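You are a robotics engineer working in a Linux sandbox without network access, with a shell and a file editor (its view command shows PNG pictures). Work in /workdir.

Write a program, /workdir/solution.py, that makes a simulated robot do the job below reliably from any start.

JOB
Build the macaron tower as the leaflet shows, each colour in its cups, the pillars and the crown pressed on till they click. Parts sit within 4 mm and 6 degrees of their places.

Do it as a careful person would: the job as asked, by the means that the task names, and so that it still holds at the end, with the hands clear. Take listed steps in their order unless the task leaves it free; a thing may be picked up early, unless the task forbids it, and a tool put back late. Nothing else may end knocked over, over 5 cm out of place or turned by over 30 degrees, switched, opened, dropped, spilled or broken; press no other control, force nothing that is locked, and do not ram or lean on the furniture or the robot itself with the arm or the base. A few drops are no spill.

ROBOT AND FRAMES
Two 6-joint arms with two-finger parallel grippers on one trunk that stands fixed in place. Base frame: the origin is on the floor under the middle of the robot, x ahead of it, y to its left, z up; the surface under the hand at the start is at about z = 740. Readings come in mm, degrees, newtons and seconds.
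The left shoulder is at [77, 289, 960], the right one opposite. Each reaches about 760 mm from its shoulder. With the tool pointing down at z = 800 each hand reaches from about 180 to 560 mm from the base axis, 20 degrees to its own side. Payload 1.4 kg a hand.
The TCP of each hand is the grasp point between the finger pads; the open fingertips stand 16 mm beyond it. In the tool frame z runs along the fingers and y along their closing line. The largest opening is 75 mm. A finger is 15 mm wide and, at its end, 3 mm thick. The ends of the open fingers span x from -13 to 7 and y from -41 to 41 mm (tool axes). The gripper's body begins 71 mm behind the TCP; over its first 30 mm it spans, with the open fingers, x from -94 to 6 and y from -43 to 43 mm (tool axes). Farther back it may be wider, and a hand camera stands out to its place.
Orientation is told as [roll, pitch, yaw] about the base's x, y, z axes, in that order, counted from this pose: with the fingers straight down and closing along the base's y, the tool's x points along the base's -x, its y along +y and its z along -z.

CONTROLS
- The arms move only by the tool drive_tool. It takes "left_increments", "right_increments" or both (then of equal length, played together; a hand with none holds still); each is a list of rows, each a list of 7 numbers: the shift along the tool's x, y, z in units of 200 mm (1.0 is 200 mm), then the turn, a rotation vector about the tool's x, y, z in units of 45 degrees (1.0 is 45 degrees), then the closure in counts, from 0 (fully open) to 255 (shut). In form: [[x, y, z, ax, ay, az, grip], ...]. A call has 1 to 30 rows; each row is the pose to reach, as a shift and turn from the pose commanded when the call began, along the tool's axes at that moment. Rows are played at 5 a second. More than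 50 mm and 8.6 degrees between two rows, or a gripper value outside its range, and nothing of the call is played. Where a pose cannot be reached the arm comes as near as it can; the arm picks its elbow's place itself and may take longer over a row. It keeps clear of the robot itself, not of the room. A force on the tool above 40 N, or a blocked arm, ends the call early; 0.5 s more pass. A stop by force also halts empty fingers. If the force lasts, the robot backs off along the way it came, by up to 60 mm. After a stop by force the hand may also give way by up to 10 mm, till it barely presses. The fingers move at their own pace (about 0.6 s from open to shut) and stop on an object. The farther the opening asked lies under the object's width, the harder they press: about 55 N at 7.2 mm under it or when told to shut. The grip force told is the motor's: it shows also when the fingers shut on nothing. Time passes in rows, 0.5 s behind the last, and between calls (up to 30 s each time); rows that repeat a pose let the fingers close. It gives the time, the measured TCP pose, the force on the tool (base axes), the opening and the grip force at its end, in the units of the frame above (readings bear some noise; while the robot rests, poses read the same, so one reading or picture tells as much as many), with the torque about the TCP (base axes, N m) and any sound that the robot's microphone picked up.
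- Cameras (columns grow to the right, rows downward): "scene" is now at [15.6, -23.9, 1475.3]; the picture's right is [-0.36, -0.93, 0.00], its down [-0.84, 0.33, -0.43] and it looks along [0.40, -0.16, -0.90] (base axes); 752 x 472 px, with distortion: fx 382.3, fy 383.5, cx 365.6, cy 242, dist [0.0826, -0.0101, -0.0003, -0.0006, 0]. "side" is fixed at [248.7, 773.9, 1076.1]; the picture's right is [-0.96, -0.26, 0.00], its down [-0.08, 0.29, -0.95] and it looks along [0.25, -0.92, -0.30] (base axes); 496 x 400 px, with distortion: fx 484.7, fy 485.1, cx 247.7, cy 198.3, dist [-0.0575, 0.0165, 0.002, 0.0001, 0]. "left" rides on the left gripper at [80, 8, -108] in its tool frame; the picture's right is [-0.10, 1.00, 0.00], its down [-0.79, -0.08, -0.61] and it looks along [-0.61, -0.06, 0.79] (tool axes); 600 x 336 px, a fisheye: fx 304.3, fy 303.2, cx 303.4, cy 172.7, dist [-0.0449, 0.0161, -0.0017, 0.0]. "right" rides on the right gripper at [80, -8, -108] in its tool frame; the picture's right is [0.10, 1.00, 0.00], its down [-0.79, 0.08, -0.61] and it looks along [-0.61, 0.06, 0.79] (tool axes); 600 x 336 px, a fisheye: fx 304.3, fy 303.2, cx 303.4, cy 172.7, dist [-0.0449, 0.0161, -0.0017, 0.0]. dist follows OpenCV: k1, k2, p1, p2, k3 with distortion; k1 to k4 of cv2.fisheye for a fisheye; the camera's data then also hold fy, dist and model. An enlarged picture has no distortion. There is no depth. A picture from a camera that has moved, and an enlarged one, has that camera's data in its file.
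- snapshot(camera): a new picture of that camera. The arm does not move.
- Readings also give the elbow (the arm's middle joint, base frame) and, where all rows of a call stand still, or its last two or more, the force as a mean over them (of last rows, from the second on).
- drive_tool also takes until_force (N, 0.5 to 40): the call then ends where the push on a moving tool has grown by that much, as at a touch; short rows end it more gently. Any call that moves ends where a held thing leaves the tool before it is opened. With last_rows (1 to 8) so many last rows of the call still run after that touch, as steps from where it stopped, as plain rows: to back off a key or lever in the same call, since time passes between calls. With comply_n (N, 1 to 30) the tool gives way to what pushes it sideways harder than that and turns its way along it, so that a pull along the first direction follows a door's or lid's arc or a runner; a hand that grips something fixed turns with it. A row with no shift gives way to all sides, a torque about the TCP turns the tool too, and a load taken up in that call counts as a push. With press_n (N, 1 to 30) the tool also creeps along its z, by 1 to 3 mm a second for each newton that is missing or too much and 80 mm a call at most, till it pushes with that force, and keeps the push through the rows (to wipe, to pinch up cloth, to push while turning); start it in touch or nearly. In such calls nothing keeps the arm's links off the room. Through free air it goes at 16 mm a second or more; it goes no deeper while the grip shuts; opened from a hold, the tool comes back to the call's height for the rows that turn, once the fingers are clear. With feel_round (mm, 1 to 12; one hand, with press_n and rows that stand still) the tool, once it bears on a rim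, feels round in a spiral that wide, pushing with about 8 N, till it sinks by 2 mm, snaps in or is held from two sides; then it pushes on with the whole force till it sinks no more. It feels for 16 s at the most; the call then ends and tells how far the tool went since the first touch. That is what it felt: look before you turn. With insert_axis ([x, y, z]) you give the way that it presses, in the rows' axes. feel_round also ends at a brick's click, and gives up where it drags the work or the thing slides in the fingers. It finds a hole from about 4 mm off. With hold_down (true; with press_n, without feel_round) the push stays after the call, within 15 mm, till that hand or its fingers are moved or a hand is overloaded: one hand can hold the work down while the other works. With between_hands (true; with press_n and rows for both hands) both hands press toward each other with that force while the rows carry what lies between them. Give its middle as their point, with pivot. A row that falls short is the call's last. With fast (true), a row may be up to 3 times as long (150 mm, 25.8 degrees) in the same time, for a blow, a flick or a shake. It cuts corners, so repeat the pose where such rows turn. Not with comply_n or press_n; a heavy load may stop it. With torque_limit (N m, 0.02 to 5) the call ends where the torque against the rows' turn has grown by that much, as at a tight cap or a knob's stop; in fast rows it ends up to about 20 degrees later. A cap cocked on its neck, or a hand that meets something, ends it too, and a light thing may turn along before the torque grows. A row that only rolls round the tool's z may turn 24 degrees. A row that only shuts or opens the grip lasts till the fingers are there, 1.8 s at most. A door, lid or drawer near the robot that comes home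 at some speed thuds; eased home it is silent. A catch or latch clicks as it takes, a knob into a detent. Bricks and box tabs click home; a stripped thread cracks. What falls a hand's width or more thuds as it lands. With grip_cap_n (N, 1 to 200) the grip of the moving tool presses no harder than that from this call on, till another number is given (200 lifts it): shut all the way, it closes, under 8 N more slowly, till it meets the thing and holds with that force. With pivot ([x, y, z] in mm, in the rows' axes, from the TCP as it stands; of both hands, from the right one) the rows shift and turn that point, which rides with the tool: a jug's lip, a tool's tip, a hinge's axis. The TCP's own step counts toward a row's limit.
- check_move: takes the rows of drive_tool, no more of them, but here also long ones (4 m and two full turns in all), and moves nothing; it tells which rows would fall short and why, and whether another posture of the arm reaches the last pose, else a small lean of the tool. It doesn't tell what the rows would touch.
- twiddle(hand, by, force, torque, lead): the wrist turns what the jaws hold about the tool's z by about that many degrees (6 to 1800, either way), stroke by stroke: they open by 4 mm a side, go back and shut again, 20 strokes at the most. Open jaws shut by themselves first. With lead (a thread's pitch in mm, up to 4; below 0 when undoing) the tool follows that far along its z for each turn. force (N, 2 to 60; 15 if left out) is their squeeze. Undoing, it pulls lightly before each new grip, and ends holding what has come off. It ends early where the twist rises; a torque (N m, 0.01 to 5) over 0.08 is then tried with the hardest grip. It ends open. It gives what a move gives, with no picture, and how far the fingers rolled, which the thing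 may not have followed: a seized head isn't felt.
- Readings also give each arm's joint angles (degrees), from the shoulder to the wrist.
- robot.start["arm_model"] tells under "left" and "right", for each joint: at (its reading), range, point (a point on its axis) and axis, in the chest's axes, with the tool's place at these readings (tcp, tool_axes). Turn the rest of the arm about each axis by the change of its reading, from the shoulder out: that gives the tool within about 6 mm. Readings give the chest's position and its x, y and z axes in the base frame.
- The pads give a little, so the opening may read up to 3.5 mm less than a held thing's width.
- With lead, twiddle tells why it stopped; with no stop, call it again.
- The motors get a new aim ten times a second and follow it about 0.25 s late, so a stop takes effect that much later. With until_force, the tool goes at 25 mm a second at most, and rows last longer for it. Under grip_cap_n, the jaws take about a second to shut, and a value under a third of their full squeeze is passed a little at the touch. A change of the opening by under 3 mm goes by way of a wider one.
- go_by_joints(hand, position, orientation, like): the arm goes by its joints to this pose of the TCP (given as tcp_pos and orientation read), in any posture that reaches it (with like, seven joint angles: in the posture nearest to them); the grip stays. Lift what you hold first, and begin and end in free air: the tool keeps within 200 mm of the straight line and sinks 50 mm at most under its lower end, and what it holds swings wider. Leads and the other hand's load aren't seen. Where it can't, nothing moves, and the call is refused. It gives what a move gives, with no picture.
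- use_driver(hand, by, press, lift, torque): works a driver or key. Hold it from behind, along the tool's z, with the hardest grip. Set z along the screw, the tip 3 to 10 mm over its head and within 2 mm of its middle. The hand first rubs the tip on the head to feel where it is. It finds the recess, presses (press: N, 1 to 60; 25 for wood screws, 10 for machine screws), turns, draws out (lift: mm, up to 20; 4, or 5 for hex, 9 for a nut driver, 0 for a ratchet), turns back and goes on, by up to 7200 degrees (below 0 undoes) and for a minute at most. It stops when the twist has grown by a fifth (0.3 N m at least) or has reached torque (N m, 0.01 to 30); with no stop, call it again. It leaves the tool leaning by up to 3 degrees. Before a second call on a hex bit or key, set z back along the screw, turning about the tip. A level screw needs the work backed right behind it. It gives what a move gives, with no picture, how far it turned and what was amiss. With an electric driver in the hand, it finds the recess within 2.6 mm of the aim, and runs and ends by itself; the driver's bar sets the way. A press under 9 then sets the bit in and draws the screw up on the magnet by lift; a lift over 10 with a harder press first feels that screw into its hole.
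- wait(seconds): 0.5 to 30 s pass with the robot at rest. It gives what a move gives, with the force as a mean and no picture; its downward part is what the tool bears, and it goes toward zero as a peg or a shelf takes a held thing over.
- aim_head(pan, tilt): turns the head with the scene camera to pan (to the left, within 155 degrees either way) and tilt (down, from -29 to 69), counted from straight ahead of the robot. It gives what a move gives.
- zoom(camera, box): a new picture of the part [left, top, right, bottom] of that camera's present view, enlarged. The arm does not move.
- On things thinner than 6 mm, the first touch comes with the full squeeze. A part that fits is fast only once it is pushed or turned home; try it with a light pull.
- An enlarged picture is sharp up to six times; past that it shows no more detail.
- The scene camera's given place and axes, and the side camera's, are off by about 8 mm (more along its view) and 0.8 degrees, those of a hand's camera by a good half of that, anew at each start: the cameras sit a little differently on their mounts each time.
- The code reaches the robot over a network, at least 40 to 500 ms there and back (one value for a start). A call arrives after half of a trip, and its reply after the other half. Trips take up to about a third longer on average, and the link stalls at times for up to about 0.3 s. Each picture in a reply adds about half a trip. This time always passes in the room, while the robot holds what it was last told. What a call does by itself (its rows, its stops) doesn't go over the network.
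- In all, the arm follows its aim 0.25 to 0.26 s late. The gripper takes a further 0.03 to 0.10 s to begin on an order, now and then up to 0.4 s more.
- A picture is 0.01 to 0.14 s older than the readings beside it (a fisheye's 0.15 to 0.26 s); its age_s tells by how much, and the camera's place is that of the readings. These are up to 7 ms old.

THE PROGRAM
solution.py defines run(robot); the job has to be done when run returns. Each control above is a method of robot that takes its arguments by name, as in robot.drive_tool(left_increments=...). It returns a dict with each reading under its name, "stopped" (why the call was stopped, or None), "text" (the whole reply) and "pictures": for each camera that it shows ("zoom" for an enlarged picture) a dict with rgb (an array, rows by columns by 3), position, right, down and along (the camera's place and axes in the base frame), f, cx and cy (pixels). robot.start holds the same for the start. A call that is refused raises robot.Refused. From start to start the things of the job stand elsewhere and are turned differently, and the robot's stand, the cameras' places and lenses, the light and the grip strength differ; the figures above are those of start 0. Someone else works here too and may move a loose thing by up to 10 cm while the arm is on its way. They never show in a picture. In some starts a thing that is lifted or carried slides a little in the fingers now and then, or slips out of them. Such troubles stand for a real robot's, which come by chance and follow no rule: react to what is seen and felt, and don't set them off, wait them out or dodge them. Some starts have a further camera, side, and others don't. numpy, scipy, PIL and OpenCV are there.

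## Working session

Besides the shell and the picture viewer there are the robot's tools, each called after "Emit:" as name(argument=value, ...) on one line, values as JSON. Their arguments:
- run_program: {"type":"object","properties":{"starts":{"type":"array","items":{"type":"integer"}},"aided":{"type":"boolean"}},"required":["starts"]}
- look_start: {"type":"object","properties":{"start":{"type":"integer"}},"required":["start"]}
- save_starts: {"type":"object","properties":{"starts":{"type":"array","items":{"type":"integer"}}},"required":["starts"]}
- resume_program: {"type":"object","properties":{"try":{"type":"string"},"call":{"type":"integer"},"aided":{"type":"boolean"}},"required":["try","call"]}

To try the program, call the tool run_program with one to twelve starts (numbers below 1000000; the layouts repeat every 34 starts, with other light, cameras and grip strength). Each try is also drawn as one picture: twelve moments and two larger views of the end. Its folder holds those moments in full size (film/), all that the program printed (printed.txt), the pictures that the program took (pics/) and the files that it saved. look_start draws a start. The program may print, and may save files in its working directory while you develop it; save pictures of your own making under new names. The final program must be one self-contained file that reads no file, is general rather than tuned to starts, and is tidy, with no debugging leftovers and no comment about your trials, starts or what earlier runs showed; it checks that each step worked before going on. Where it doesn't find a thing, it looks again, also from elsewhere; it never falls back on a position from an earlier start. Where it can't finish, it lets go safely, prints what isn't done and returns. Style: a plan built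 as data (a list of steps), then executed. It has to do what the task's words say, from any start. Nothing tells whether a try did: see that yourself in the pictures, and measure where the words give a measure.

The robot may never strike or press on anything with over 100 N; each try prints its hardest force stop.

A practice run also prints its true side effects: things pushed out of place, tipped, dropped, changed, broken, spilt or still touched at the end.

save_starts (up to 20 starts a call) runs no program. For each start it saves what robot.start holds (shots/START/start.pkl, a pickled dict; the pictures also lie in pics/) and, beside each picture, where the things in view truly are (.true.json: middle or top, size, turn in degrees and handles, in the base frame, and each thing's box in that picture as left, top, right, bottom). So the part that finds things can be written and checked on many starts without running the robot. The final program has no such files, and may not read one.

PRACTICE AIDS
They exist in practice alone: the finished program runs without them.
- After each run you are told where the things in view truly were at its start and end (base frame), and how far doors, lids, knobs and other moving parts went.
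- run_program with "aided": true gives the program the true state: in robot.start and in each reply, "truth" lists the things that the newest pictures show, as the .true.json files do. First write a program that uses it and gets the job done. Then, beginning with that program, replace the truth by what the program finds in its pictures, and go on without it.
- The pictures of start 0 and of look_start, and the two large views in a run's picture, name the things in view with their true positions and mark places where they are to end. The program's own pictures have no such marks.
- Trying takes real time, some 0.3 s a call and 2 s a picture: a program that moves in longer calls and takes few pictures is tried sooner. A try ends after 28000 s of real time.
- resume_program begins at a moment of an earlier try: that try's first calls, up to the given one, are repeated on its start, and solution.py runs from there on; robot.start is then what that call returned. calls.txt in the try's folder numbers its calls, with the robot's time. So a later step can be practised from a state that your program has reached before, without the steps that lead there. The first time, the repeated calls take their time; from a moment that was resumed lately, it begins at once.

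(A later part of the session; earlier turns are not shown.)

```bash
cd /workdir; cat src/30_view.py
```

```text
# ---------------------------------------------------------------------------------------------- pictures

# Tints as (log red/green, log blue/green), with the table's own tint as the point of reference.
TINT = {name: np.array(tint) for name, tint in {
    "table": (-0.15, 0.10), "white": (0.03, -0.08), "gold": (0.25, -0.83), "pink": (0.50, 0.12),
    "yellow": (0.14, -0.84), "green": (-0.22, -0.56), "brown": (0.35, -0.31), "purple": (0.25, 0.37),
    "blue": (-0.42, 0.21)}.items()}
GOLDEN = {"gold", "yellow", "brown"}


def least_likeness(colour):
    """Gold mirrors what is round it, and so may look faint."""
    return 0.15 if colour == "gold" else 0.3


def finger_outline(opening):
    """The two fingers' outlines as the hand camera sees them, in tool axes."""
    one = np.array([(7, 16.0, -32), (7, 12.7, -24), (7, 9.3, -16), (7, 6.8, -8), (7, 5.5, 0), (7, 4.15, 8),
                    (7, 2.85, 15), (7, 2.4, 16), (7, 0, 16), (-2.5, 0, 16), (-6.2, 0, 13), (-10.9, 0, 8),
                    (-17.7, 0, 0), (-24.7, 0, -10), (-30.9, 0, -20), (-37.3, 0, -30)]) + [0, opening / 2, 0]
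    return one, one * [1, -1, 1]


def square(size):
    return np.ones((size, size), np.uint8)


def tints(rgb):
    logs = np.log(rgb + 4)
    return np.stack([logs[..., 0] - logs[..., 1], logs[..., 2] - logs[..., 1]], -1)


class View:
    """A hand camera's picture, with the camera's calibrated pose."""

    def __init__(self, picture, hand):
        self.hand, self.joints, self.opening = hand, hand.joints, hand.opening
        self.place()
        self.focal = np.array([picture["f"], picture.get("fy", picture["f"])])
        self.centre = np.array([picture["cx"], picture["cy"]])
        self.bend = picture["dist"] if picture.get("model") == "fisheye" else None
        self.rgb = cv2.GaussianBlur(picture["rgb"].astype(np.float32), (0, 0), 0.8)
        self.shape = self.rgb.shape[:2]
        self.hand_mask = self.mask_hand()

    @property
    def value(self):
        return self.rgb.max(-1)

    def place(self):
        self.tool = self.hand.pose_at(self.joints)
        self.camera = self.tool @ self.hand.mount

    def fisheye_gain(self, angle):
        return 1 + sum(k * angle ** (2 * i + 2) for i, k in enumerate(self.bend))

    def project(self, points, camera=None):
        local = (camera or self.camera).local(points)
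        if self.bend is None:
            return local[..., :2] / np.maximum(local[..., 2:], 1.0) * self.focal + self.centre
        off = np.hypot(local[..., 0], local[..., 1]) + 1e-9
        angle = np.minimum(np.arctan2(off, local[..., 2]), 1.6)
        return local[..., :2] * (angle * self.fisheye_gain(angle) / off)[..., None] * self.focal + self.centre

    def rays(self, pixels):
        xy = (np.asarray(pixels, float) - self.centre) / self.focal
        if self.bend is None:
            return unit(np.concatenate([xy, np.ones_like(xy[..., :1])], -1)) @ self.camera.R.T
        angle = bent = np.linalg.norm(xy, axis=-1, keepdims=True) + 1e-9
        for _ in range(5):
            angle = bent / self.fisheye_gain(angle)
        return np.concatenate([xy * np.sin(angle) / bent, np.cos(angle)], -1) @ self.camera.R.T

    def on_level(self, pixels, z):
        rays = self.rays(pixels)
        return self.camera.p + rays * (z - self.camera.p[2]) / np.minimum(rays[..., 2:], -1e-3)

    def shows(self, point):
        column, row = self.project(point)
        return (0 < column < self.shape[1] and 0 < row < self.shape[0]
                and flat_distance(point, self.camera.p) < 2.2 * (self.camera.p[2] - point[2])
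                and self.hand.room.is_in_sight(self.camera.p, point))

    def scale(self, point):
        """Pixels for each mm at a point."""
        across = unit(np.cross(point - self.camera.p, self.camera.R[:, 1]))
        return float(np.linalg.norm(self.project(point + across) - self.project(point)))

    def sample(self, image, pixels, outside=0.0):
        return map_coordinates(image, [pixels[..., 1], pixels[..., 0]], order=1, cval=outside, output=float)

    def measure(self, colour, rgb):
        """Two measures of a colour. The likeness is 1 on that colour, 0 on white or on the table and less on other
        colours. The strength grows in step with the colour's share of a pixel, so it is true to edges."""
        origin = TINT["table" if colour in ("blue", "white") else "white"]
        span = np.linalg.norm(TINT[colour] - origin)
        way, origin = (TINT[colour] - origin) / span, origin + self.hand.cast
        offset = tints(rgb) - origin
        aside = np.maximum(np.abs(offset @ [way[1], -way[0]]) - 0.2 * span, 0)
        likeness = np.maximum(np.minimum(offset @ way, span) - aside, -0.5 * span) / span
        return likeness, ((rgb[..., ::2] + 4) * np.exp(-origin) - rgb[..., 1:2] - 4) @ way

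    def likeness(self, colour):
        return self.measure(colour, self.rgb)[0].astype(np.float32)

    def mask_hand(self):
        mask, margin = np.zeros(self.shape, np.uint8), self.focal[0] / 110
        for side, outline in zip((1, -1), finger_outline(self.opening)):
            root = np.array([(-48, 0, -45), (-60, 0, -60), (7, 0, -60), (7, 30, -60), (7, 27, -46)])
            root = (root + [0, self.opening / 2, 0]) * [1, side, 1]
            self.paint(mask, [self.project(self.tool.at(np.vstack([outline, root])))], margin)
        palm = [(7, y, -56) for y in np.linspace(-62, 62, 9)] + [(30, y, -100) for y in np.linspace(62, -62, 9)]
        self.paint(mask, [self.project(self.tool.at(palm))], margin)
        mask[self.value < 10] = 1
        return mask

    def paint(self, mask, borders, margin=0.0, value=1):
        """Marks the area between the borders, and a margin of so many pixels round it."""
        borders = [np.round(np.clip(border, -4000, 4000)).astype(np.int32) for border in borders]
        cv2.fillPoly(mask, borders, value)
        if margin > 0.5:
            cv2.polylines(mask, borders, True, value, 2 * round(margin))

    def far_to_near(self, pieces):
        """The pieces in an order in which each may cover those before it."""
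        plates = sorted((piece for piece in pieces if piece.is_plate), key=lambda plate: -plate.radius)

        def key(piece):
            foot = next((plate for plate in plates if flat_distance(plate.pose.p, piece.pose.p) < plate.radius), piece)
            return -flat_distance(self.camera.p, foot.pose.p), piece.level, -flat_distance(self.camera.p, piece.pose.p)

        return sorted(pieces, key=key)

    def hidden(self, scene=(), piece=None):
        """Where a piece of a scene cannot be made out: behind the hand or other pieces, or before its like."""
        mask, in_front = np.zeros(self.shape, np.uint8), piece is None
        for other in scene:
            if other is piece:
                in_front = True
            elif in_front or other.colour == piece.colour or {other.colour, piece.colour} <= GOLDEN:
                doubt = 0.5 if other.solid is RING or piece and np.array_equal(other.pose.p, piece.pose.p) else 1.5
                distance = np.linalg.norm(other.pose.p - self.camera.p)
                self.paint(mask, other.borders(self), doubt * self.focal[0] / distance)
            else:
                self.paint(mask, other.borders(self), 0, 0)
        return mask | self.hand_mask


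# ---------------------------------------------------------------------------------------------- outlines

@functools.lru_cache(maxsize=None)
def cloud(solid):
    ring = circle(96 if solid[0][0] > 50 else 48)
    return np.vstack([ring * radius + UP * z for radius, z in solid])


class Piece:
    """One solid of a part, or the ring of one of its cups."""

    def __init__(self, colour, solid, pose, level):
        self.colour, self.solid, self.pose, self.level = colour, solid, pose, level
        self.points, self.radius, self.drawn = pose.at(cloud(solid)), max(r for r, _ in solid), None
        self.is_plate = self.radius > 50

    def moved(self, motion):
        return Piece(self.colour, self.solid, motion @ self.pose, self.level)

    def hole(self, view):
        """The edge of what shows through a ring, and the ring's outward directions there."""
        eye, ways = self.pose.local(view.camera.p), circle(32)
        steep = ways @ eye - CUP_INNER > eye[2] * (CUP_LIP - CUP_INNER) / CUP_HEIGHT
        return self.pose.at(np.where(steep[:, None], ways * CUP_LIP + UP * CUP_HEIGHT, ways * CUP_INNER)), ways

    def borders(self, view):
        if self.drawn is None:
            self.drawn = [cv2.convexHull(view.project(self.points).astype(np.float32))[:, 0]]
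            if self.solid is RING:
                self.drawn.append(view.project(self.hole(view)[0]))
        return self.drawn

    def edges(self, view):
        """Points along its edges, and the edges' outward normals in the picture."""
        count = 36 if self.solid is RING else 96 if self.is_plate else 72 if self.solid is MACARON else 48
        points, normals = silhouette(view, self.points, count)
        if self.solid is not RING:
            return points, normals
        inner, ways = self.hole(view)
        tangents = unit(view.project(inner + np.cross(UP, ways) @ self.pose.R.T) - view.project(inner))
        return np.vstack([points, inner]), np.vstack([normals, tangents[:, ::-1] * [1, -1]])


def pieces_of(name, pose):
    shape, level = SHAPES[name], pose.p[2]
    if name in ON_EDGE:
        return [Piece(shape.colour, MACARON, pose @ Pose([0, 13, 20.6], about_x(90)), level)]
    pieces = [Piece("gold" if solid[0][0] < 10 else shape.colour, solid, pose, level + solid[0][1])
              for solid in shape.solids]
    if shape.colour == "white":
        pieces += [Piece("gold", RING, pose @ Pose(middle), level + 0.5) for middle in cup_places(name)]
    return pieces


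def cup_places(name):
    shape = SHAPES[name]
    return [toward(angle) * shape.cup_circle + UP * shape.floor for angle in shape.cups]


def silhouette(view, points, count):
    """Points along the outline of a convex cloud, and the outline's outward normals in the picture."""
    pixels = view.project(points)
    order = cv2.convexHull(pixels.astype(np.float32), returnPoints=False)[:, 0]
    order = np.r_[order, order[0]]
    length = np.r_[0, np.cumsum(np.linalg.norm(np.diff(pixels[order], axis=0), axis=1))]
    at = np.linspace(0, length[-1], count, endpoint=False)

    def along(values, where):
        return np.stack([np.interp(where % (length[-1] + 1e-9), length, v) for v in values[order].T], -1)

    step = length[-1] / count / 3
    tangents = unit(along(pixels, at + step) - along(pixels, at - step))
    normals = tangents[:, ::-1] * [1, -1]
    if np.sum(normals * (along(pixels, at) - pixels.mean(0))) < 0:
        normals = -normals
    return along(points, at), normals


def find_edges(view, colour, pixels, normals, reach, hidden):
    """Looks along each normal for the place where the colour ends. Gives the offsets, and which can be seen
    and which were found."""
    steps = np.arange(-reach - 3, reach + 3.1, 0.5)
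    line = pixels[:, None] + steps[:, None] * normals[:, None]
    like, strength = view.measure(colour, np.stack([view.sample(view.rgb[..., k], line) for k in range(3)], -1))
    blocked = view.sample(hidden, line, 1.0) > 0
    slope = strength[:, 3:-5] - strength[:, 5:-3]
    usable = like[:, :-8] > np.maximum(like[:, 8:] + 0.25, least_likeness(colour))
    usable &= ~blocked[:, 4:-4] & ~blocked[:, 8:]
    steps = steps[4:-4]
    merit = slope / (np.abs(strength[:, :-8]) + 10) * (1 - 0.3 * (steps / steps[-1]) ** 2)
    peaks = (slope[:, 1:-1] >= slope[:, :-2]) & (slope[:, 1:-1] >= slope[:, 2:])
    usable[:, 1:-1] &= peaks
    best = np.argmax(np.where(usable, merit, -1)[:, 1:-1], axis=1) + 1
    rows = np.arange(len(best))
    before, peak, after = (slope[rows, best + k] for k in (-1, 0, 1))
    offsets = steps[best] + 0.5 * np.clip(0.5 * (before - after) / (before - 2 * peak + after - 1e-9), -1, 1)
    return offsets, ~blocked[:, blocked.shape[1] // 2], usable[rows, best]


def trace_edges(view, pieces, others, reach):
    """For each point on the pieces' edges: the point, its normal, how far off the picture has that edge, whether
    it ought to show, whether it does, and whether it is a ring's."""
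    found, scene = [], view.far_to_near(pieces + others)
    for piece in pieces:
        if piece.colour != "white" or piece.is_plate:
            points, normals = piece.edges(view)
            offsets, visible, shown = find_edges(view, piece.colour, view.project(points), normals, reach,
                                                 view.hidden(scene, piece))
            keep = shown | (piece.colour != "white")
            found.append([v[keep] for v in (points, normals, offsets, visible, shown,
                                            np.full(len(points), piece.solid is RING))])
    return [np.concatenate(values) for values in zip(*found)]


@dataclass
class Fit:
    pose: Pose
    visible: int = 0              # how many of the outline's points ought to show
    count: int = 0                # at how many of them an edge lies
    information: np.ndarray = None

    @property
    def share(self):
        return self.count / max(self.visible, self.count, 1)

    @property
    def good(self):
        return self.share > 0.6 and self.count > 14


def fit_outline(view, pieces, guess, spread, others=(), reach=5.0, axes=np.eye(3)):
    """Moves pieces that stand at a guessed pose onto the picture's edges. spread says how far the place (3) and
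    the turn (3) may lie from the guess, along the given axes; the other pieces stay where they are."""
    scale, pose, fit = view.scale(guess.p), guess, Fit(guess)
    noise = 0.5 + 0.25 * scale
    root = block_diag(axes, axes, 1) / np.maximum(np.r_[spread, 0.4], 1e-3)
    prior = root @ root.T
    for span in (reach, reach, reach / 2, 1.5, 1.2):
        motion = pose @ guess.inverse()
        moved = [piece.moved(motion) for piece in pieces]
        points, normals, offsets, visible, shown, ring = trace_edges(view, moved, list(others), max(2.0, span * scale))
        if shown.sum() < 10:
            return Fit(guess, visible.sum())
        points, normals, offsets = points[shown], normals[shown], offsets[shown]
        pixels, local = view.project(points), pose.local(points)
        slopes = np.stack([np.sum((view.project(pose.nudged(0.01 * way).at(local)) - pixels) * normals, 1) / 0.01
                           for way in np.eye(6)] + [ring[shown]], -1)
        pull = prior @ np.r_[pose.change_to(guess), 0]
        change = np.zeros(7)
        for width in (4, 2, 1, 1, 1):
            weights = 1 / (1 + ((offsets - slopes @ change) / (width * noise)) ** 2) / (2 * noise) ** 2
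            information = slopes.T @ (slopes * weights[:, None])
            change = np.linalg.solve(information + prior, slopes.T @ (weights * offsets) + pull)
        pose = pose.nudged(change)
        count = int(np.sum(np.abs(offsets - slopes @ change) < 1.6 * noise))
        lost_to_ring_width = np.outer(information[6, :6], information[6, :6]) / (information + prior)[6, 6]
        fit = Fit(pose, visible.sum(), count, information[:6, :6] - lost_to_ring_width)
    return fit


def fit_part(view, name, guess, spread, others=(), reach=5.0, axes=np.eye(3)):
    return fit_outline(view, pieces_of(name, guess), guess, spread, others, reach, axes)


def nominal_mount(hand):
    side = SIDE[hand]
    along, right = unit(np.array([-0.609, 0.0605 * side, 0.791])), np.array([0.0975 * side, 0.995, 0.0])
    right = unit(right - along * (right @ along))
    return Pose([80, -8 * side, -108], np.array([right, np.cross(along, right), along]).T)


def fit_mount(view, mount):
    """The camera's true place on the hand, from where the open fingers show; and the fit's error in pixels."""
    low, high = np.percentile(view.value, [12, 70])
    core = cv2.morphologyEx((view.value < 0.65 * low + 0.35 * high).astype(np.uint8), cv2.MORPH_OPEN, square(5))
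    _, labels = cv2.connectedComponents(core)
    dark = (cv2.dilate(core * np.isin(labels, labels[-1]), square(7)) > 0) & (view.value < (low + high) / 2)
    distance = np.where(dark, 0.5 - distance_transform_edt(dark), distance_transform_edt(~dark) - 0.5)
    distance = cv2.GaussianBlur(distance, (0, 0), 0.7)
    points = np.vstack([np.linspace(a, b, 4, endpoint=False) for outline in finger_outline(view.opening)
                        for a, b in zip(outline, outline[1:])])

    def misses(change):
        return view.sample(distance, view.project(points, mount.nudged(change)), 10.0)

    grid = [np.r_[shift, 0, 0, 0] for shift in itertools.product(range(-15, 16, 3), repeat=3)]
    grid.sort(key=lambda change: np.minimum(np.abs(misses(change)), 15).sum())
    fits = [least_squares(lambda x: np.r_[misses(x) / 2, x[:3] / 5, x[3:] / 0.08], start, loss="soft_l1", f_scale=0.5)
            for start in grid[:6]]
    change = min(fits, key=lambda fit: fit.cost).x
    return mount.nudged(change), float(np.percentile(np.abs(misses(change)), 70))
```

```bash
cd /workdir; sed -n 140,400p src/40_room.py
```

```text
def map_of(view, image, z):
    """An image of the view, laid out on a map of the level z; and where the view shows that level."""
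    cells = np.moveaxis(np.indices(MAP_SHAPE), 0, -1) * CELL + MAP_CORNER
    points = np.concatenate([cells, np.full(MAP_SHAPE + (1,), z)], -1)
    pixels = view.project(points).astype(np.float32)
    visible = cv2.remap(cv2.dilate(view.hand_mask, square(7)), pixels, None, cv2.INTER_NEAREST, borderValue=1) == 0
    visible &= np.linalg.norm(points - view.camera.p, axis=-1) < 2.2 * (view.camera.p[2] - z)
    return cv2.remap(image, pixels, None, cv2.INTER_LINEAR) * visible, visible


def table_map(views):
    """A map of the table's level: 1 where some view shows the bare table, -1 where only something else."""
    likeness, visible = zip(*(map_of(view, view.likeness("table") * (view.value > 45), TABLE) for view in views))
    return np.where(np.max(likeness, axis=0) > 0.5, 1, -1).astype(np.float32) * np.any(visible, axis=0)


def peaks_of(image, least, spacing):
    """Where the image is at its highest, as (row, column), the highest first."""
    peaks = np.argwhere((image == cv2.dilate(image, square(2 * spacing + 1))) & (image > least))
    return peaks[np.argsort(-image[tuple(peaks.T)])]


def match_pattern(chart, points, signs, yaws):
    """The level pose at which points with the given signs agree best with the map, and how well (up to 1)."""
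    size = int(np.linalg.norm(points, axis=1).max() / CELL) + 2
    chart, best = cv2.GaussianBlur(chart, (0, 0), 0.8), (None, -1.0)
    for yaw in yaws:
        kernel = np.zeros((2 * size + 1,) * 2, np.float32)
        cells = np.round(points @ about_z(yaw)[:2, :2].T / CELL).astype(int) + size
        np.add.at(kernel, tuple(cells.T), signs / len(signs))
        scores = cv2.filter2D(chart, -1, kernel, borderType=cv2.BORDER_CONSTANT)
        cell = np.unravel_index(scores.argmax(), scores.shape)
        if scores[cell] > best[1]:
            best = Pose([*(np.array(cell) * CELL + MAP_CORNER), TABLE], about_z(yaw)), float(scores[cell])
    return best


def find_outline_on_table(chart, low, high, yaws, open_behind=False):
    """Finds a rectangle that covers the table, from low to high in its own axes."""
    points = np.moveaxis(np.mgrid[low[0] - 12:high[0] + 12:2, low[1] - 12:high[1] + 12:2], 0, -1).reshape(-1, 2) + 1
    outside = np.max(np.maximum(low - points, points - high), axis=1)
    keep = (outside > -12) & (points[:, 0] < (high[0] - 12 if open_behind else np.inf))
    pose, _ = match_pattern(chart, points[keep], np.sign(outside[keep]), yaws)
    return match_pattern(chart, points[keep], np.sign(outside[keep]), pose.yaw + np.arange(-2, 2.1, 0.5))


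def find_furniture(room, views):
    """Finds the table, and on it the tray and the leaflet. Tells whether the views showed them."""
    chart = table_map(views)
    tray, tray_score = find_outline_on_table(chart, -TRAY_HALF, TRAY_HALF, np.arange(-90, 90, 4))
    leaflet, leaflet_score = find_outline_on_table(
        chart, np.array([0, -LEAFLET_HALF_WIDTH]), np.array([90, LEAFLET_HALF_WIDTH]), np.arange(-32, 33, 4), True)
    if tray_score < 0.25 or leaflet_score < 0.42:
        return False
    bare = cv2.morphologyEx((chart > 0).astype(np.uint8), cv2.MORPH_OPEN, square(4))
    _, labels, stats, _ = cv2.connectedComponentsWithStats(cv2.dilate(bare, square(7)))
    cells = np.argwhere((labels == 1 + stats[1:, cv2.CC_STAT_AREA].argmax()) & (bare > 0))
    middle, size, yaw = cv2.minAreaRect((cells * CELL + MAP_CORNER).astype(np.float32))
    room.table, room.table_half = Pose([*middle, TABLE], about_z(wrap(yaw, 90))), np.array(sorted(size)) / 2
    room.tray, room.leaflet = tray, leaflet
    return True


# ---------------------------------------------------------------------------------------------- finding things

def plate_guesses(view, name, blocked):
    """Poses at which a plate's cups would lie on gold rings of the picture."""
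    shape, cups = SHAPES[name], np.array(cup_places(name))
    radius = np.hypot(*np.mgrid[-9:10, -9:10]) * CELL
    on_ring, inside = (radius > CUP_INNER) & (radius < CUP_OUTER), radius < CUP_INNER - 4
    gold, _ = map_of(view, np.clip(view.likeness("gold"), 0, 1) * (blocked == 0), TABLE + shape.floor + 2)
    scores = cv2.filter2D(gold, -1, on_ring / on_ring.sum() - inside / inside.sum())
    rings = np.array([[*(cell * CELL + MAP_CORNER), TABLE + shape.floor] for cell in peaks_of(scores, 0.22, 8)[:30]])
    chord, ranked = flat_distance(*cups[:2]), []
    for a, b in itertools.permutations(rings, 2):
        if abs(flat_distance(a, b) / chord - 1) < 0.2:
            axes = about_z(heading(b - a) - heading(cups[1] - cups[0]))
            pose = Pose((a + b) / 2 - axes @ cups[:2].mean(0), axes)
            offs = np.linalg.norm(pose.at(cups)[:, None] - rings, axis=-1)
            matched = offs.min(1) < 18
            ranked.append((matched.sum(), pose, cups[matched], view.project(rings[offs.argmin(1)[matched]])))
    for count, pose, points, pixels in sorted(ranked, key=lambda entry: -entry[0])[:3]:
        if count >= max(2, len(cups) - 3):
            change = least_squares(lambda x: np.r_[(view.project(pose.nudged(x).at(points)) - pixels).ravel(),
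                                                   x[:3] / 15, x[3:] / [2, 2, 10]], np.zeros(6)).x
            yield pose.nudged(change)


def blob_guesses(view, name, blocked):
    """Poses at which a macaron or a gold part would stand on thick patches of its colour."""
    shape, room = SHAPES[name], view.hand.room
    mask = cv2.morphologyEx((view.likeness(shape.colour) > 0.55).astype(np.uint8), cv2.MORPH_CLOSE, square(3))
    depth = cv2.GaussianBlur(cv2.distanceTransform(mask * (blocked == 0), cv2.DIST_L2, 5), (0, 0), 1.5)
    heights = [16] if name in FLAVOURS else np.arange(shape.solids[0][-1][1], 15, -18)
    levels = room.levels if name in FLAVOURS else [TABLE]
    for (row, column), height, level in itertools.product(peaks_of(depth, 2.5, 5), heights, levels):
        point = view.on_level([column, row], level + height)
        foot = point - height * UP
        if (flat_distance(point, view.camera.p) < 650 and 7 < depth[row, column] / view.scale(point) < 30
                and abs(room.ground(foot) - level) < 9):
            yield Pose(foot)


def guesses(room, view, name, but=()):
    """Poses at which the picture may show such a part, leaving out the things that are known."""
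    if name in ON_EDGE:
        return [Pose(guess.p, about_z(yaw)) for guess in guesses(room, view, ON_EDGE[name], but)
                for yaw in range(0, 180, 30)]
    colour = SHAPES[name].colour
    alike = {colour} if name in FLAVOURS else {"white"}
    blocked = view.hidden([piece for thing in room.things if thing not in but and thing.shape.colour in alike
                           for piece in thing.pieces()])
    found = (plate_guesses if colour == "white" else blob_guesses)(view, name, blocked)
    return [guess for guess in found if room.is_in_sight(view.camera.p, guess.p)]


def filled(view, name, pose, others):
    """The share of a part's visible inside that has its colour."""
    pieces = [Piece(name, MACARON[-3:], pose, pose.p[2])] if name in FLAVOURS else pieces_of(name, pose)
    mask = np.zeros(view.shape, np.uint8)
    for piece in pieces:
        view.paint(mask, piece.borders(view))
    hidden = view.hidden(view.far_to_near(pieces[:1] + others), pieces[0])
    inside = (cv2.erode(mask, square(3)) > 0) & (hidden == 0)
    colour = SHAPES[name].colour
    return np.sum(view.measure(colour, view.rgb[inside])[0] > 1.3 * least_likeness(colour)) / max(inside.sum(), 1)


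def test_guess(room, view, name, guess, reach, but=()):
    """Fits a part that stands near the guess. Gives the fit, and how well it agrees with the picture (up to 1)."""
    others = room.around(guess.p, but)
    level = Pose([*guess.p[:2], room.ground(guess.p)], about_z(guess.yaw))
    fit = fit_part(view, name, level, [10, 10, 2.5, 1, 1, 8], others, reach)
    if abs(fit.pose.p[2] - level.p[2]) > 15 or not fit.count:
        return fit, 0.0
    return fit, fit.share * (fit.share if SHAPES[name].colour == "white" else filled(view, name, fit.pose, others))


def examine(room, views, name, guess, source):
    """Tests a guess in the view that it came from, then in the nearest others. Gives the pose, and a score that
    is positive where the thing is there."""
    fits, score, evidence = [], 0.0, 0.0
    for view in sorted(views, key=lambda view: (view is not source, np.linalg.norm(view.camera.p - guess.p))):
        if view.shows(guess.p) and evidence < 4:
            fit, quality = test_guess(room, view, name, guess, 6.0 if fits else 9.0)
            seen = min(fit.visible / 70, 1.0)
            score += (quality - 0.45) * seen * min(view.scale(guess.p), 1.0)
            evidence += seen
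            if quality > 0.55 and seen > 0.35:
                fits.append((fit.count * view.scale(guess.p) ** 2, fit.pose))
                guess = fits[0][1]
        if not fits:
            return guess, -1.0
    weights = [weight for weight, _ in fits]
    pose = guess.nudged(np.average([guess.change_to(pose) for _, pose in fits], axis=0, weights=weights))
    return Pose([*pose.p[:2], room.ground(pose.p)], about_z(pose.yaw)), score


def missing(room):
    """The names of the things that the plan needs and that have not been found."""
    needed = Counter(["base"] + [step[1] for step in PLAN])
    return needed - Counter(ON_EDGE.get(thing.name, thing.name) for thing in room.things)


def is_vacant(room, name, pose, but=()):
    if room.table and room.outside_table(pose.p) > 10:
        return False
    return all(flat_distance(pose.p, thing.pose.p) > thing.shape.radius + SHAPES[name].radius - 10
               for thing in room.things if abs(thing.pose.p[2] - pose.p[2]) < 11 and thing not in but
               and not (thing.host and thing.shape.cups))


def find_missing(room, views, fallen=()):
    """Adds to the room whichever of the missing things the views show. A part is sought after those that it
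    could be taken for a piece of."""
    def is_missing(name):
        return missing(room)[ON_EDGE.get(name, name)]

    small_parts = [*FLAVOURS, *fallen, "crown", "long pillar"]
    for group in (["base"], ["large tier"], ["small tier"], small_parts, ["short pillar"]):
        found = []
        for name in filter(is_missing, group):
            settled = []
            for view, guess in ((view, guess) for view in views for guess in guesses(room, view, name)):
                if is_vacant(room, name, guess) and all(flat_distance(guess.p, place) > 22 for place in settled):
                    pose, score = examine(room, views, name, guess, view)
                    found.append((score, name, pose))
                    if score > 0.3:
                        settled.append(pose.p)
                    if score > 0.5 and SHAPES[name].colour == "white":
                        break
        for score, name, pose in sorted(found, key=lambda entry: -entry[0]):
            if score > 0.08 and is_missing(name) and is_vacant(room, name, pose):
                room.things.append(Thing(name, pose))


def sight(room, view, thing, spread, reach=6.0):
    """The fit of a thing near where it is thought to be."""
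    return fit_part(view, thing.name, thing.pose, spread, room.around(thing.pose.p, [thing]), reach)


def review(room, view):
    """Takes note of loose things near the hand that have been moved."""
    unconfirmed = [thing for thing in room.things if not thing.built and thing is not view.hand.load
                   and flat_distance(thing.pose.p, view.tool.p) < 280
                   and not (view.shows(thing.pose.p) and sight(room, view, thing, [5, 5, 2, 1, 1, 4]).good)]
    for name in {thing.name for thing in unconfirmed}:
        for guess in guesses(room, view, name, unconfirmed):
            thing = min((thing for thing in unconfirmed if thing.name == name),
                        key=lambda thing: flat_distance(thing.pose.p, guess.p), default=None)
            if thing and flat_distance(thing.pose.p, guess.p) < 140 and is_vacant(room, name, guess, [thing]):
                fit, quality = test_guess(room, view, name, guess, 9.0, [thing])
                if quality > 0.75 and fit.count > 30 and view.scale(guess.p) > 0.8:
                    if flat_distance(thing.pose.p, fit.pose.p) > 20 or flat_distance(fit.pose.p, view.tool.p) < 40:
                        thing.pose = upright(fit.pose)
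                    unconfirmed.remove(thing)


def sight_tower(room, view, start=None):
    """Corrects the tower's place, and how its top plate is turned. Tells whether the picture showed them."""
    deck, tower = room.deck, [thing for thing in room.things if thing.built]
    parts = [thing for thing in tower if thing.pose.p[2] >= deck.pose.p[2] or thing.shape.colour == "gold"]
    level = deck.pose.shifted((TABLE - room.one("base").pose.p[2]) * UP) if start is None else start
    pieces = [piece.moved(level @ deck.pose.inverse()) for part in parts for piece in part.pieces()]
    others = room.around(deck.pose.p, parts)
    for reach in (4.0, 10.0):
        fit = fit_outline(view, pieces, level, [reach, reach, 2.5, 0.3, 0.3, reach], others, reach)
        if fit.good and fit.count > 50 and abs(fit.pose.p[2] - level.p[2]) < 10:
            motion, shift = upright(fit.pose) @ deck.pose.inverse(), fit.pose.p - deck.pose.p
            for thing in tower:
                thing.pose = upright(motion @ thing.pose) if deck in (thing, thing.host) else thing.pose.shifted(shift)
            return True
    return False


def seek_tower(room, view):
    """Finds the tower where it has been shifted on the table."""
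    base, deck, rim = room.one("base"), room.deck, SHAPES["base"].radius
    points = np.vstack([circle(60)[:, :2] * (rim + off) for off in (-14, -7, 9, 16)])
    cells = np.moveaxis(np.indices(MAP_SHAPE), 0, -1) * CELL + MAP_CORNER
    chart = table_map([view]) * (np.linalg.norm(cells - base.pose.p[:2], axis=-1) < rim + 140)
    place, _ = match_pattern(chart, points, np.sign(np.linalg.norm(points, axis=1) - rim), [0])
    return any(sight_tower(room, view, Pose(deck.pose.p + place.p - base.pose.p, about_z(deck.pose.yaw + twist)))
               for twist in (0, 12, -12, 24, -24))
```

```bash
cd /workdir/dev; cat off.py; python3 see.py 045_start152 634 646 648 651 656 660; ls -la t.png
```

```text
exec(open('/workdir/dev/rp.py').read())
def unpack(p): return {**p,'rgb':cv2.imdecode(np.frombuffer(p['rgb'],'u1'),1)} if isinstance(p['rgb'],bytes) else p
def offline(run,last=None):
    """Runs the survey's computations on the pictures of a logged try."""
    L=load(run);rd=dict(L[0]['r']);room=Room();H={h:Hand(None,h,rd,room) for h in SIDE};H['left'].other,H['right'].other=H['right'],H['left']
    views=[];shots=[];S=[];seen=set()
    for i,e in enumerate(L[1:],1):
        rd.update({k:v for k,v in e['r'].items() if k.startswith(('left_','right_'))})
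        if e['c'] in('zoom','snapshot'):
            h=e['k']['camera'];hand=H[h];v=View(unpack(list(e['r']['pictures'].values())[0]),hand);v.call=i
            if e['k'].get('box')==FINGER_BOX and h not in seen: hand.mount,err=fit_mount(v,hand.mount)
            elif e['c']=='snapshot' and (last is None or i<=last):
                if h not in seen: hand.cast=colour_cast(v);seen.add(h)
                views.append(v);f=sight_base(v)
                if f:
                    if not room.things: room.things.append(Thing('base',Pose([*f.pose.p[:2],TABLE],about_z(f.pose.yaw))))
                    S.append((v,room.things[0],f));calibrate(room,S,views) if sum(s[0].hand is hand for s in S) in(1,5) else 0
            else: shots.append(v)
    calibrate(room,S,views)
    map_out(room,views);S=list(sightings_of(room,views))
    for v in shots: v.place()
    return room,H,views,shots,S
def versus(room,s):
    T=truth(s);P=[(min((t for t in room.things if t.name==n),key=lambda t:flat_distance(t.pose.p,p.p)).pose.p,p.p,n) for n,p in T if room.all(n)]
    A,B=np.array([p[0] for p in P]),np.array([p[1] for p in P])
    x=least_squares(lambda x:((A-A.mean(0))@about_z(x[2]).T+A.mean(0)+[x[0],x[1],0]-B)[:,:2].ravel(),np.zeros(3),loss='soft_l1')
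    return x.x,x.fun.reshape(-1,2),[p[2] for p in P]
-rw-r--r-- 1 agent agent 1965734 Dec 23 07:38 t.png
```

View /workdir/dev/t.png

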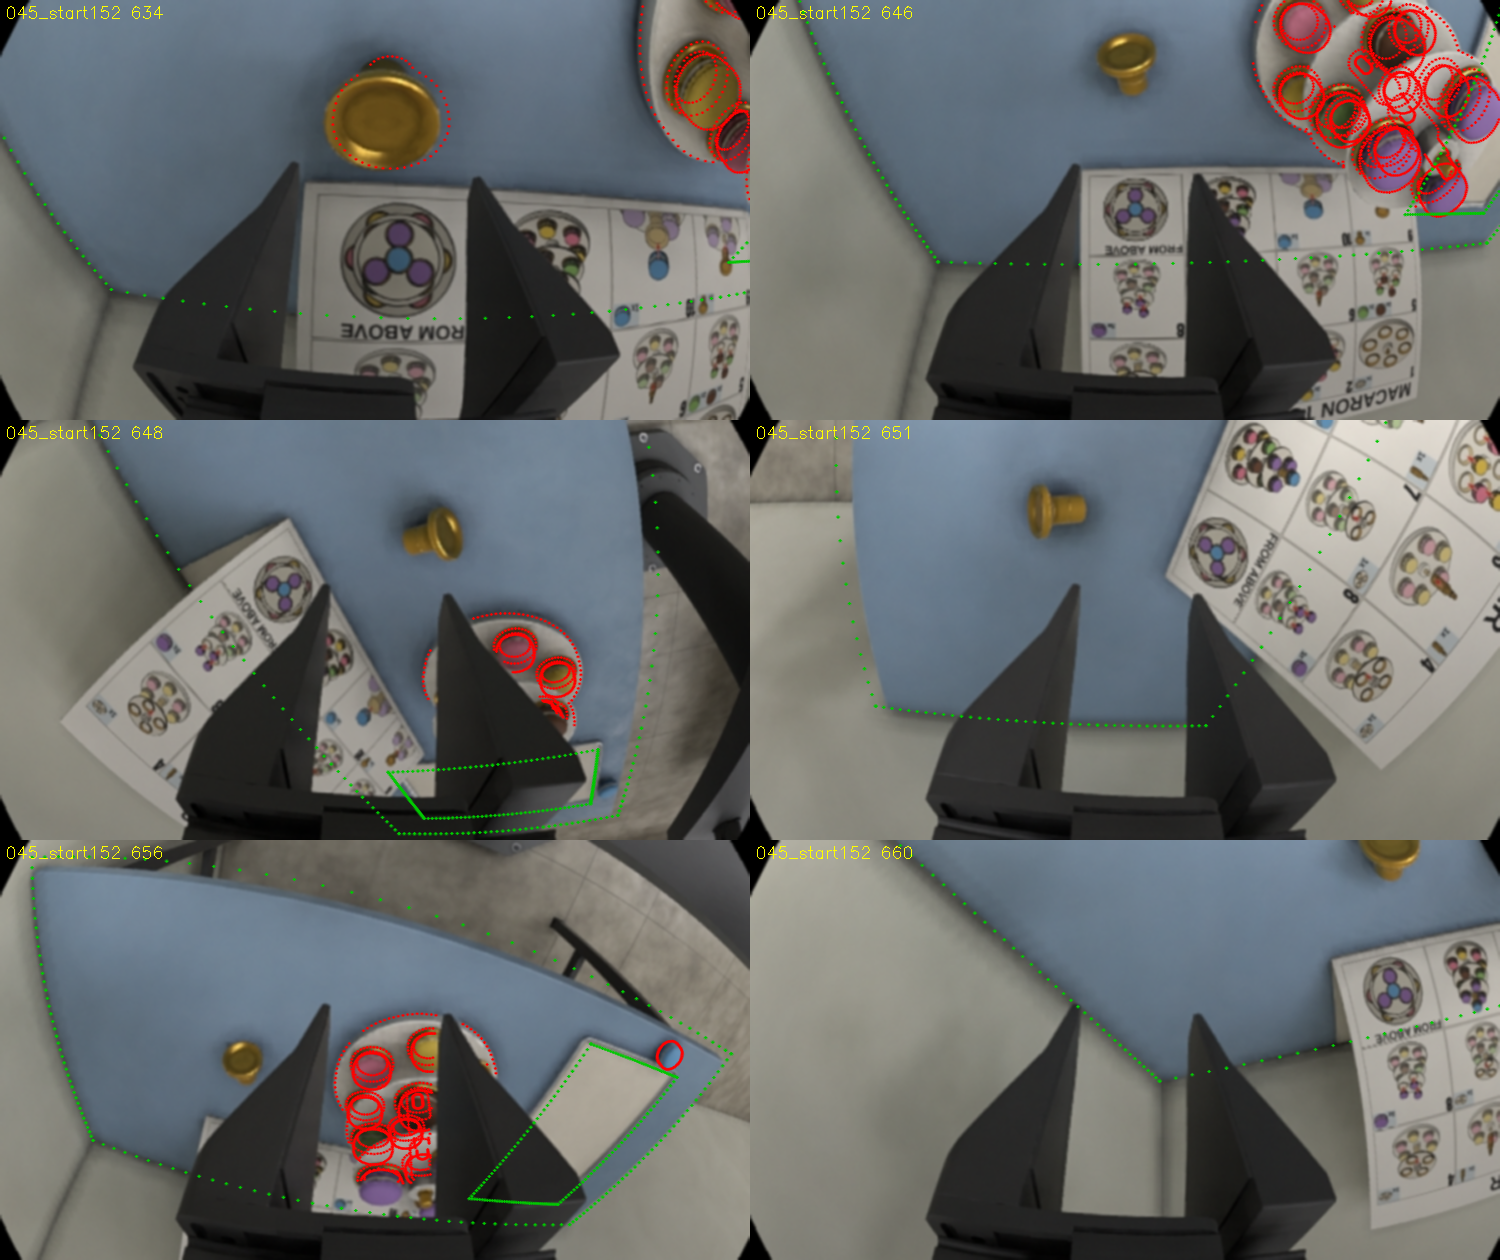

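```bash
cd /workdir; sed -n '/STEP 4/,$p' runs/045_start159/notes.txt | grep -v "jaw\|settled" | head -60 | cut -c1-200; cd dev; python3 map.py 045_start159:225 2>&1 | tail -3; cat pl.py map.py
```

```text
[149] STEP 4 ('fill', 'pink', 'base', 240) t 314.3
[149]  take green [637.2  62.4 742.4] left lean 38 cost 10.1 -> [383.  -8. 744.]
[152]   located green [ 5.5 -4.6 -1.2 -0.4]
[154]   touch [-3.5  1.  -5.3  0.3  0.7 -0.1] F [-7.7  2.7  1.9]
[156]   touch [-4.4  0.2 -6.8  0.4  1.  -0.2] F [-3.4  1.5  1.6]
[162]   touch [-2.7  0.6 -4.3  0.5  0.6  0.1] F [-2.2  1.1  0.5]
[164]   held w 39.6 off [ 3.  -1.8  4.5]
[167]   load [-1.1  0.   0.5  0.1  2.9 -0.3]
[169]   touch [ 1.  -0.4  2.6 -0.3 -0.1  0.2] F [-1.   0.9  3.2]
[171]  DRAG pink [734.3 -33.7 738.5] right lean 66 cost 19.3 -> [727.   -6.7 738.5]
[175]   located pink [ 4.  -3.  -1.4  0.3]
[179]   touch [ 2.2  1.7  6.4  0.3 -0.9 -0.2] F [-7.  -3.3  3.7]
[180]   touch [ 2.7 -0.9  5.2  0.2 -1.  -0.1] F [-4.  -4.   2.6]
[185]   located pink [  6.7 -16.4   0.5  -0.2]
[185]   dragged to [740.9 -37.6 737.7]
[185]  DRAG pink [740.9 -37.6 737.7] right lean 66 cost 88.7 -> [737.2  -9.9 737.7]
[188]   located pink [-0.7  0.1 -1.  -0.3]
[193]   touch [ 4.  -0.3  7.4  0.7 -1.2 -0.2] F [-2.2 -1.4  3.2]
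[194]   touch [ 3.4 -2.   5.2  0.4 -1.  -0.2] F [-2.1 -3.3  2.1]
[199]   located pink [  2.1 -14.2  -0.9   0.5]
[199]   dragged to [740.2 -35.9 735.7]
[199]  DRAG pink [740.2 -35.9 735.7] right lean 66 cost 77.2 -> [740.2  -7.9 735.7]
[202]   located pink [ 0.5 -1.8  1.5 -0.2]
[206]   touch [ 3.1  0.   7.2  0.3 -1.1 -0. ] F [-2.6 -1.   2.1]
[207]   touch [ 3.5 -1.5  7.   0.2 -1.4 -0.3] F [-2.1 -2.3  1.3]
[209]   located pink [-6.3  4.4  0.5  0. ]
[209]   dragged to [734.4 -17.3 737.7]
[209]  DRAG pink [734.4 -17.3 737.7] left lean 70 cost 19.8 -> [723.7   8.6 737.7]
[215]   located pink [ 7.7 -5.9 -1.8  0.2]
[216]   SHORT [ -9.4   5.7 -38.5]
[217]   SHORT [ 6.7 -3.1 25.9]
[219]   SHORT [ -3.9   0.7 -15.5]
[220]   SHORT [ 6.1 -3.8 23.1]
[221]   SHORT [ -2.6   2.8 -14.4]
[222]   touch [-8.5  3.1  2.8 -0.2 -0.3 -0.1] F [-4.7  2.5  2.5]
[223]   touch [ 4.9 -1.8 22.1 -0.9 -1.7  0.1] F [-2.1  0.4  0.9]
[225]   located pink [  6.9 -10.5   0.6   0.1]
[225]   dragged to [742.9 -18.9 736.5]
[225]   !! TROUBLE in attempt : the pink is out of reach
[227]   !! TROUBLE in attempt : the pink is out of reach
[227]   !! TROUBLE in attempt : the pink is out of reach
[227]   !! TROUBLE in attempt : the pink is out of reach
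[227]   !! TROUBLE in attempt : the pink is out of reach
[227]   !! TROUBLE in attempt : the pink is out of reach
[227]   !! TROUBLE in attempt : the pink is out of reach
[227]   !! TROUBLE in attempt : the pink is out of reach
[227]   !! TROUBLE in attempt : the pink is out of reach
[227]   !! TROUBLE in attempt : the pink is out of reach
[227]   !! TROUBLE in attempt : the pink is out of reach
[227]   !! TROUBLE in attempt : the pink is out of reach
Traceback (most recent call last):
  File "solution.py", line 2168, in run
    try: main(REC)
         ~~~~^^^^^
  File "solution.py", line 2236, in main
    else: b.build()
          ~~~~~~~^^
  File "solution.py", line 2103, in build
    self.carry_out()
    ~~~~~~~~~~~~~~^^
# pl.py RUN[:call]... : plays the rest of the plan on the model alone
exec(open('/workdir/dev/base.py').read());include('map')
np.set_printoptions(precision=0,suppress=True,linewidth=200)
def slant_of(w): return 'lean %.0f tilt %.0f'%(np.degrees(np.arccos(-w.grasp.R[2,2])),np.degrees(np.arcsin(w.grasp.R[2,1])))
def play(b,s,quiet=True):
    def move(t,w):
        d=lambda p:flat_distance(p,SHOULDER[w.hand.name])
        if not quiet or d(t.pose.p)>675 or t.name!=cur[0][1]: print('   ','DRAG' if w.dragged else 'carry',t.name,t.pose.p[:2],'%.0f'%d(t.pose.p),w.hand.name,slant_of(w),'cost %.0f'%w.cost,'->',w.goal.p[:2],'%.0f'%d(w.goal.p))
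        t.pose=w.goal.shifted(-DRAG_SLIP*unit(w.goal.p-t.pose.p)) if w.dragged else w.goal
    held=[];cur=[None];b.move=move;b.search=lambda n:None;b.take=lambda t,w:held.append(t)
    for h in b.hands: h.snags=[];h.load=None
    for step in PLAN[s['step']:]:
        cur[0]=step;b.done={x:b.room.one("base") for x in PLAN[:PLAN.index(step)]}
        b.make_room()
        try: w=b.fetch(step)
        except Trouble as e: print('   FAIL',step,e);return False
        t=held[-1];t.pose=place_for(step,b.room);t.host=b.room.one(step[2])
        if w.cost>16: print('    hard',step,w.hand.name,slant_of(w),'%.0f'%w.cost)
    return True
if __name__=='__main__':
  for a in sys.argv[1:]:
    run,_,c=a.partition(':');b,s=builder(run,int(c) if c else None);t=time.time();print(a);play(b,s);print('    %.0f s'%(time.time()-t),flush=True)
# map.py RUN[:call]... : the model of the room from above
exec(open('/workdir/dev/base.py').read());include('see')
COL=dict(pink=(180,130,255),yellow=(0,220,255),green=(80,200,100),brown=(40,70,120),purple=(200,80,150),blue=(230,150,50),gold=(0,150,200),white=(235,235,235))
def builder(run,call=None):
    S=pickle.load(open(f"/workdir/runs/{run}/states.pkl","rb"));s=S.get(min(S) if call==0 else call or max(S)) or dict(pickle.load(open(f"/workdir/runs/{run}/views.pkl","rb"))[call],step=S[max(c for c in S if c<=call)]["step"]);b=Builder(FakeRobot(dict(s['readings'])));load_state(b,s);return b,s
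def plan_view(b,k=.62):
    im=np.full((int(720*k),int(1270*k),3),255,'u1');u=lambda p:(int((470-p[1])*k),int((870-p[0])*k));r=b.room
    sq=np.array([(1,1),(1,-1),(-1,-1),(-1,1)])
    for P,half,c in((r.table,r.table_half,(220,190,160)),(r.tray,TRAY_HALF,(200,210,210))): cv2.fillPoly(im,[np.array([u(p) for p in P.at(np.c_[sq*half,np.zeros(4)])])],c)
    cv2.fillPoly(im,[np.array([u(p) for p in r.leaflet.at(np.c_[sq*[LEAFLET_DEPTH/2,LEAFLET_HALF_WIDTH]+[LEAFLET_DEPTH/2,0],np.zeros(4)])])],(150,150,150))
    for h in SIDE:
        for R in(690,740): cv2.circle(im,u(SHOULDER[h]),int(R*k),(0,0,255) if h=='left' else (255,0,0),1)
    for t in sorted(r.things,key=lambda t:t.pose.p[2]):
        cv2.circle(im,u(t.pose.p),int(t.shape.radius*k),COL[t.shape.colour],-1);cv2.circle(im,u(t.pose.p),int(t.shape.radius*k),(0,0,0),1)
        d=min(flat_distance(t.pose.p,SHOULDER[h]) for h in SIDE)
        if d>670: cv2.putText(im,'%d'%d,u(t.pose.p+[25,15,0]),0,.4,(0,0,0),1)
    return im
if __name__=='__main__':
    ims=[]
    for a in sys.argv[1:]:
        run,_,c=a.partition(':');b,s=builder(run,int(c) if c else None);im=plan_view(b);cv2.putText(im,a,(5,15),0,.5,(0,0,0),1);ims.append(im)
    sheet(ims,2)
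```

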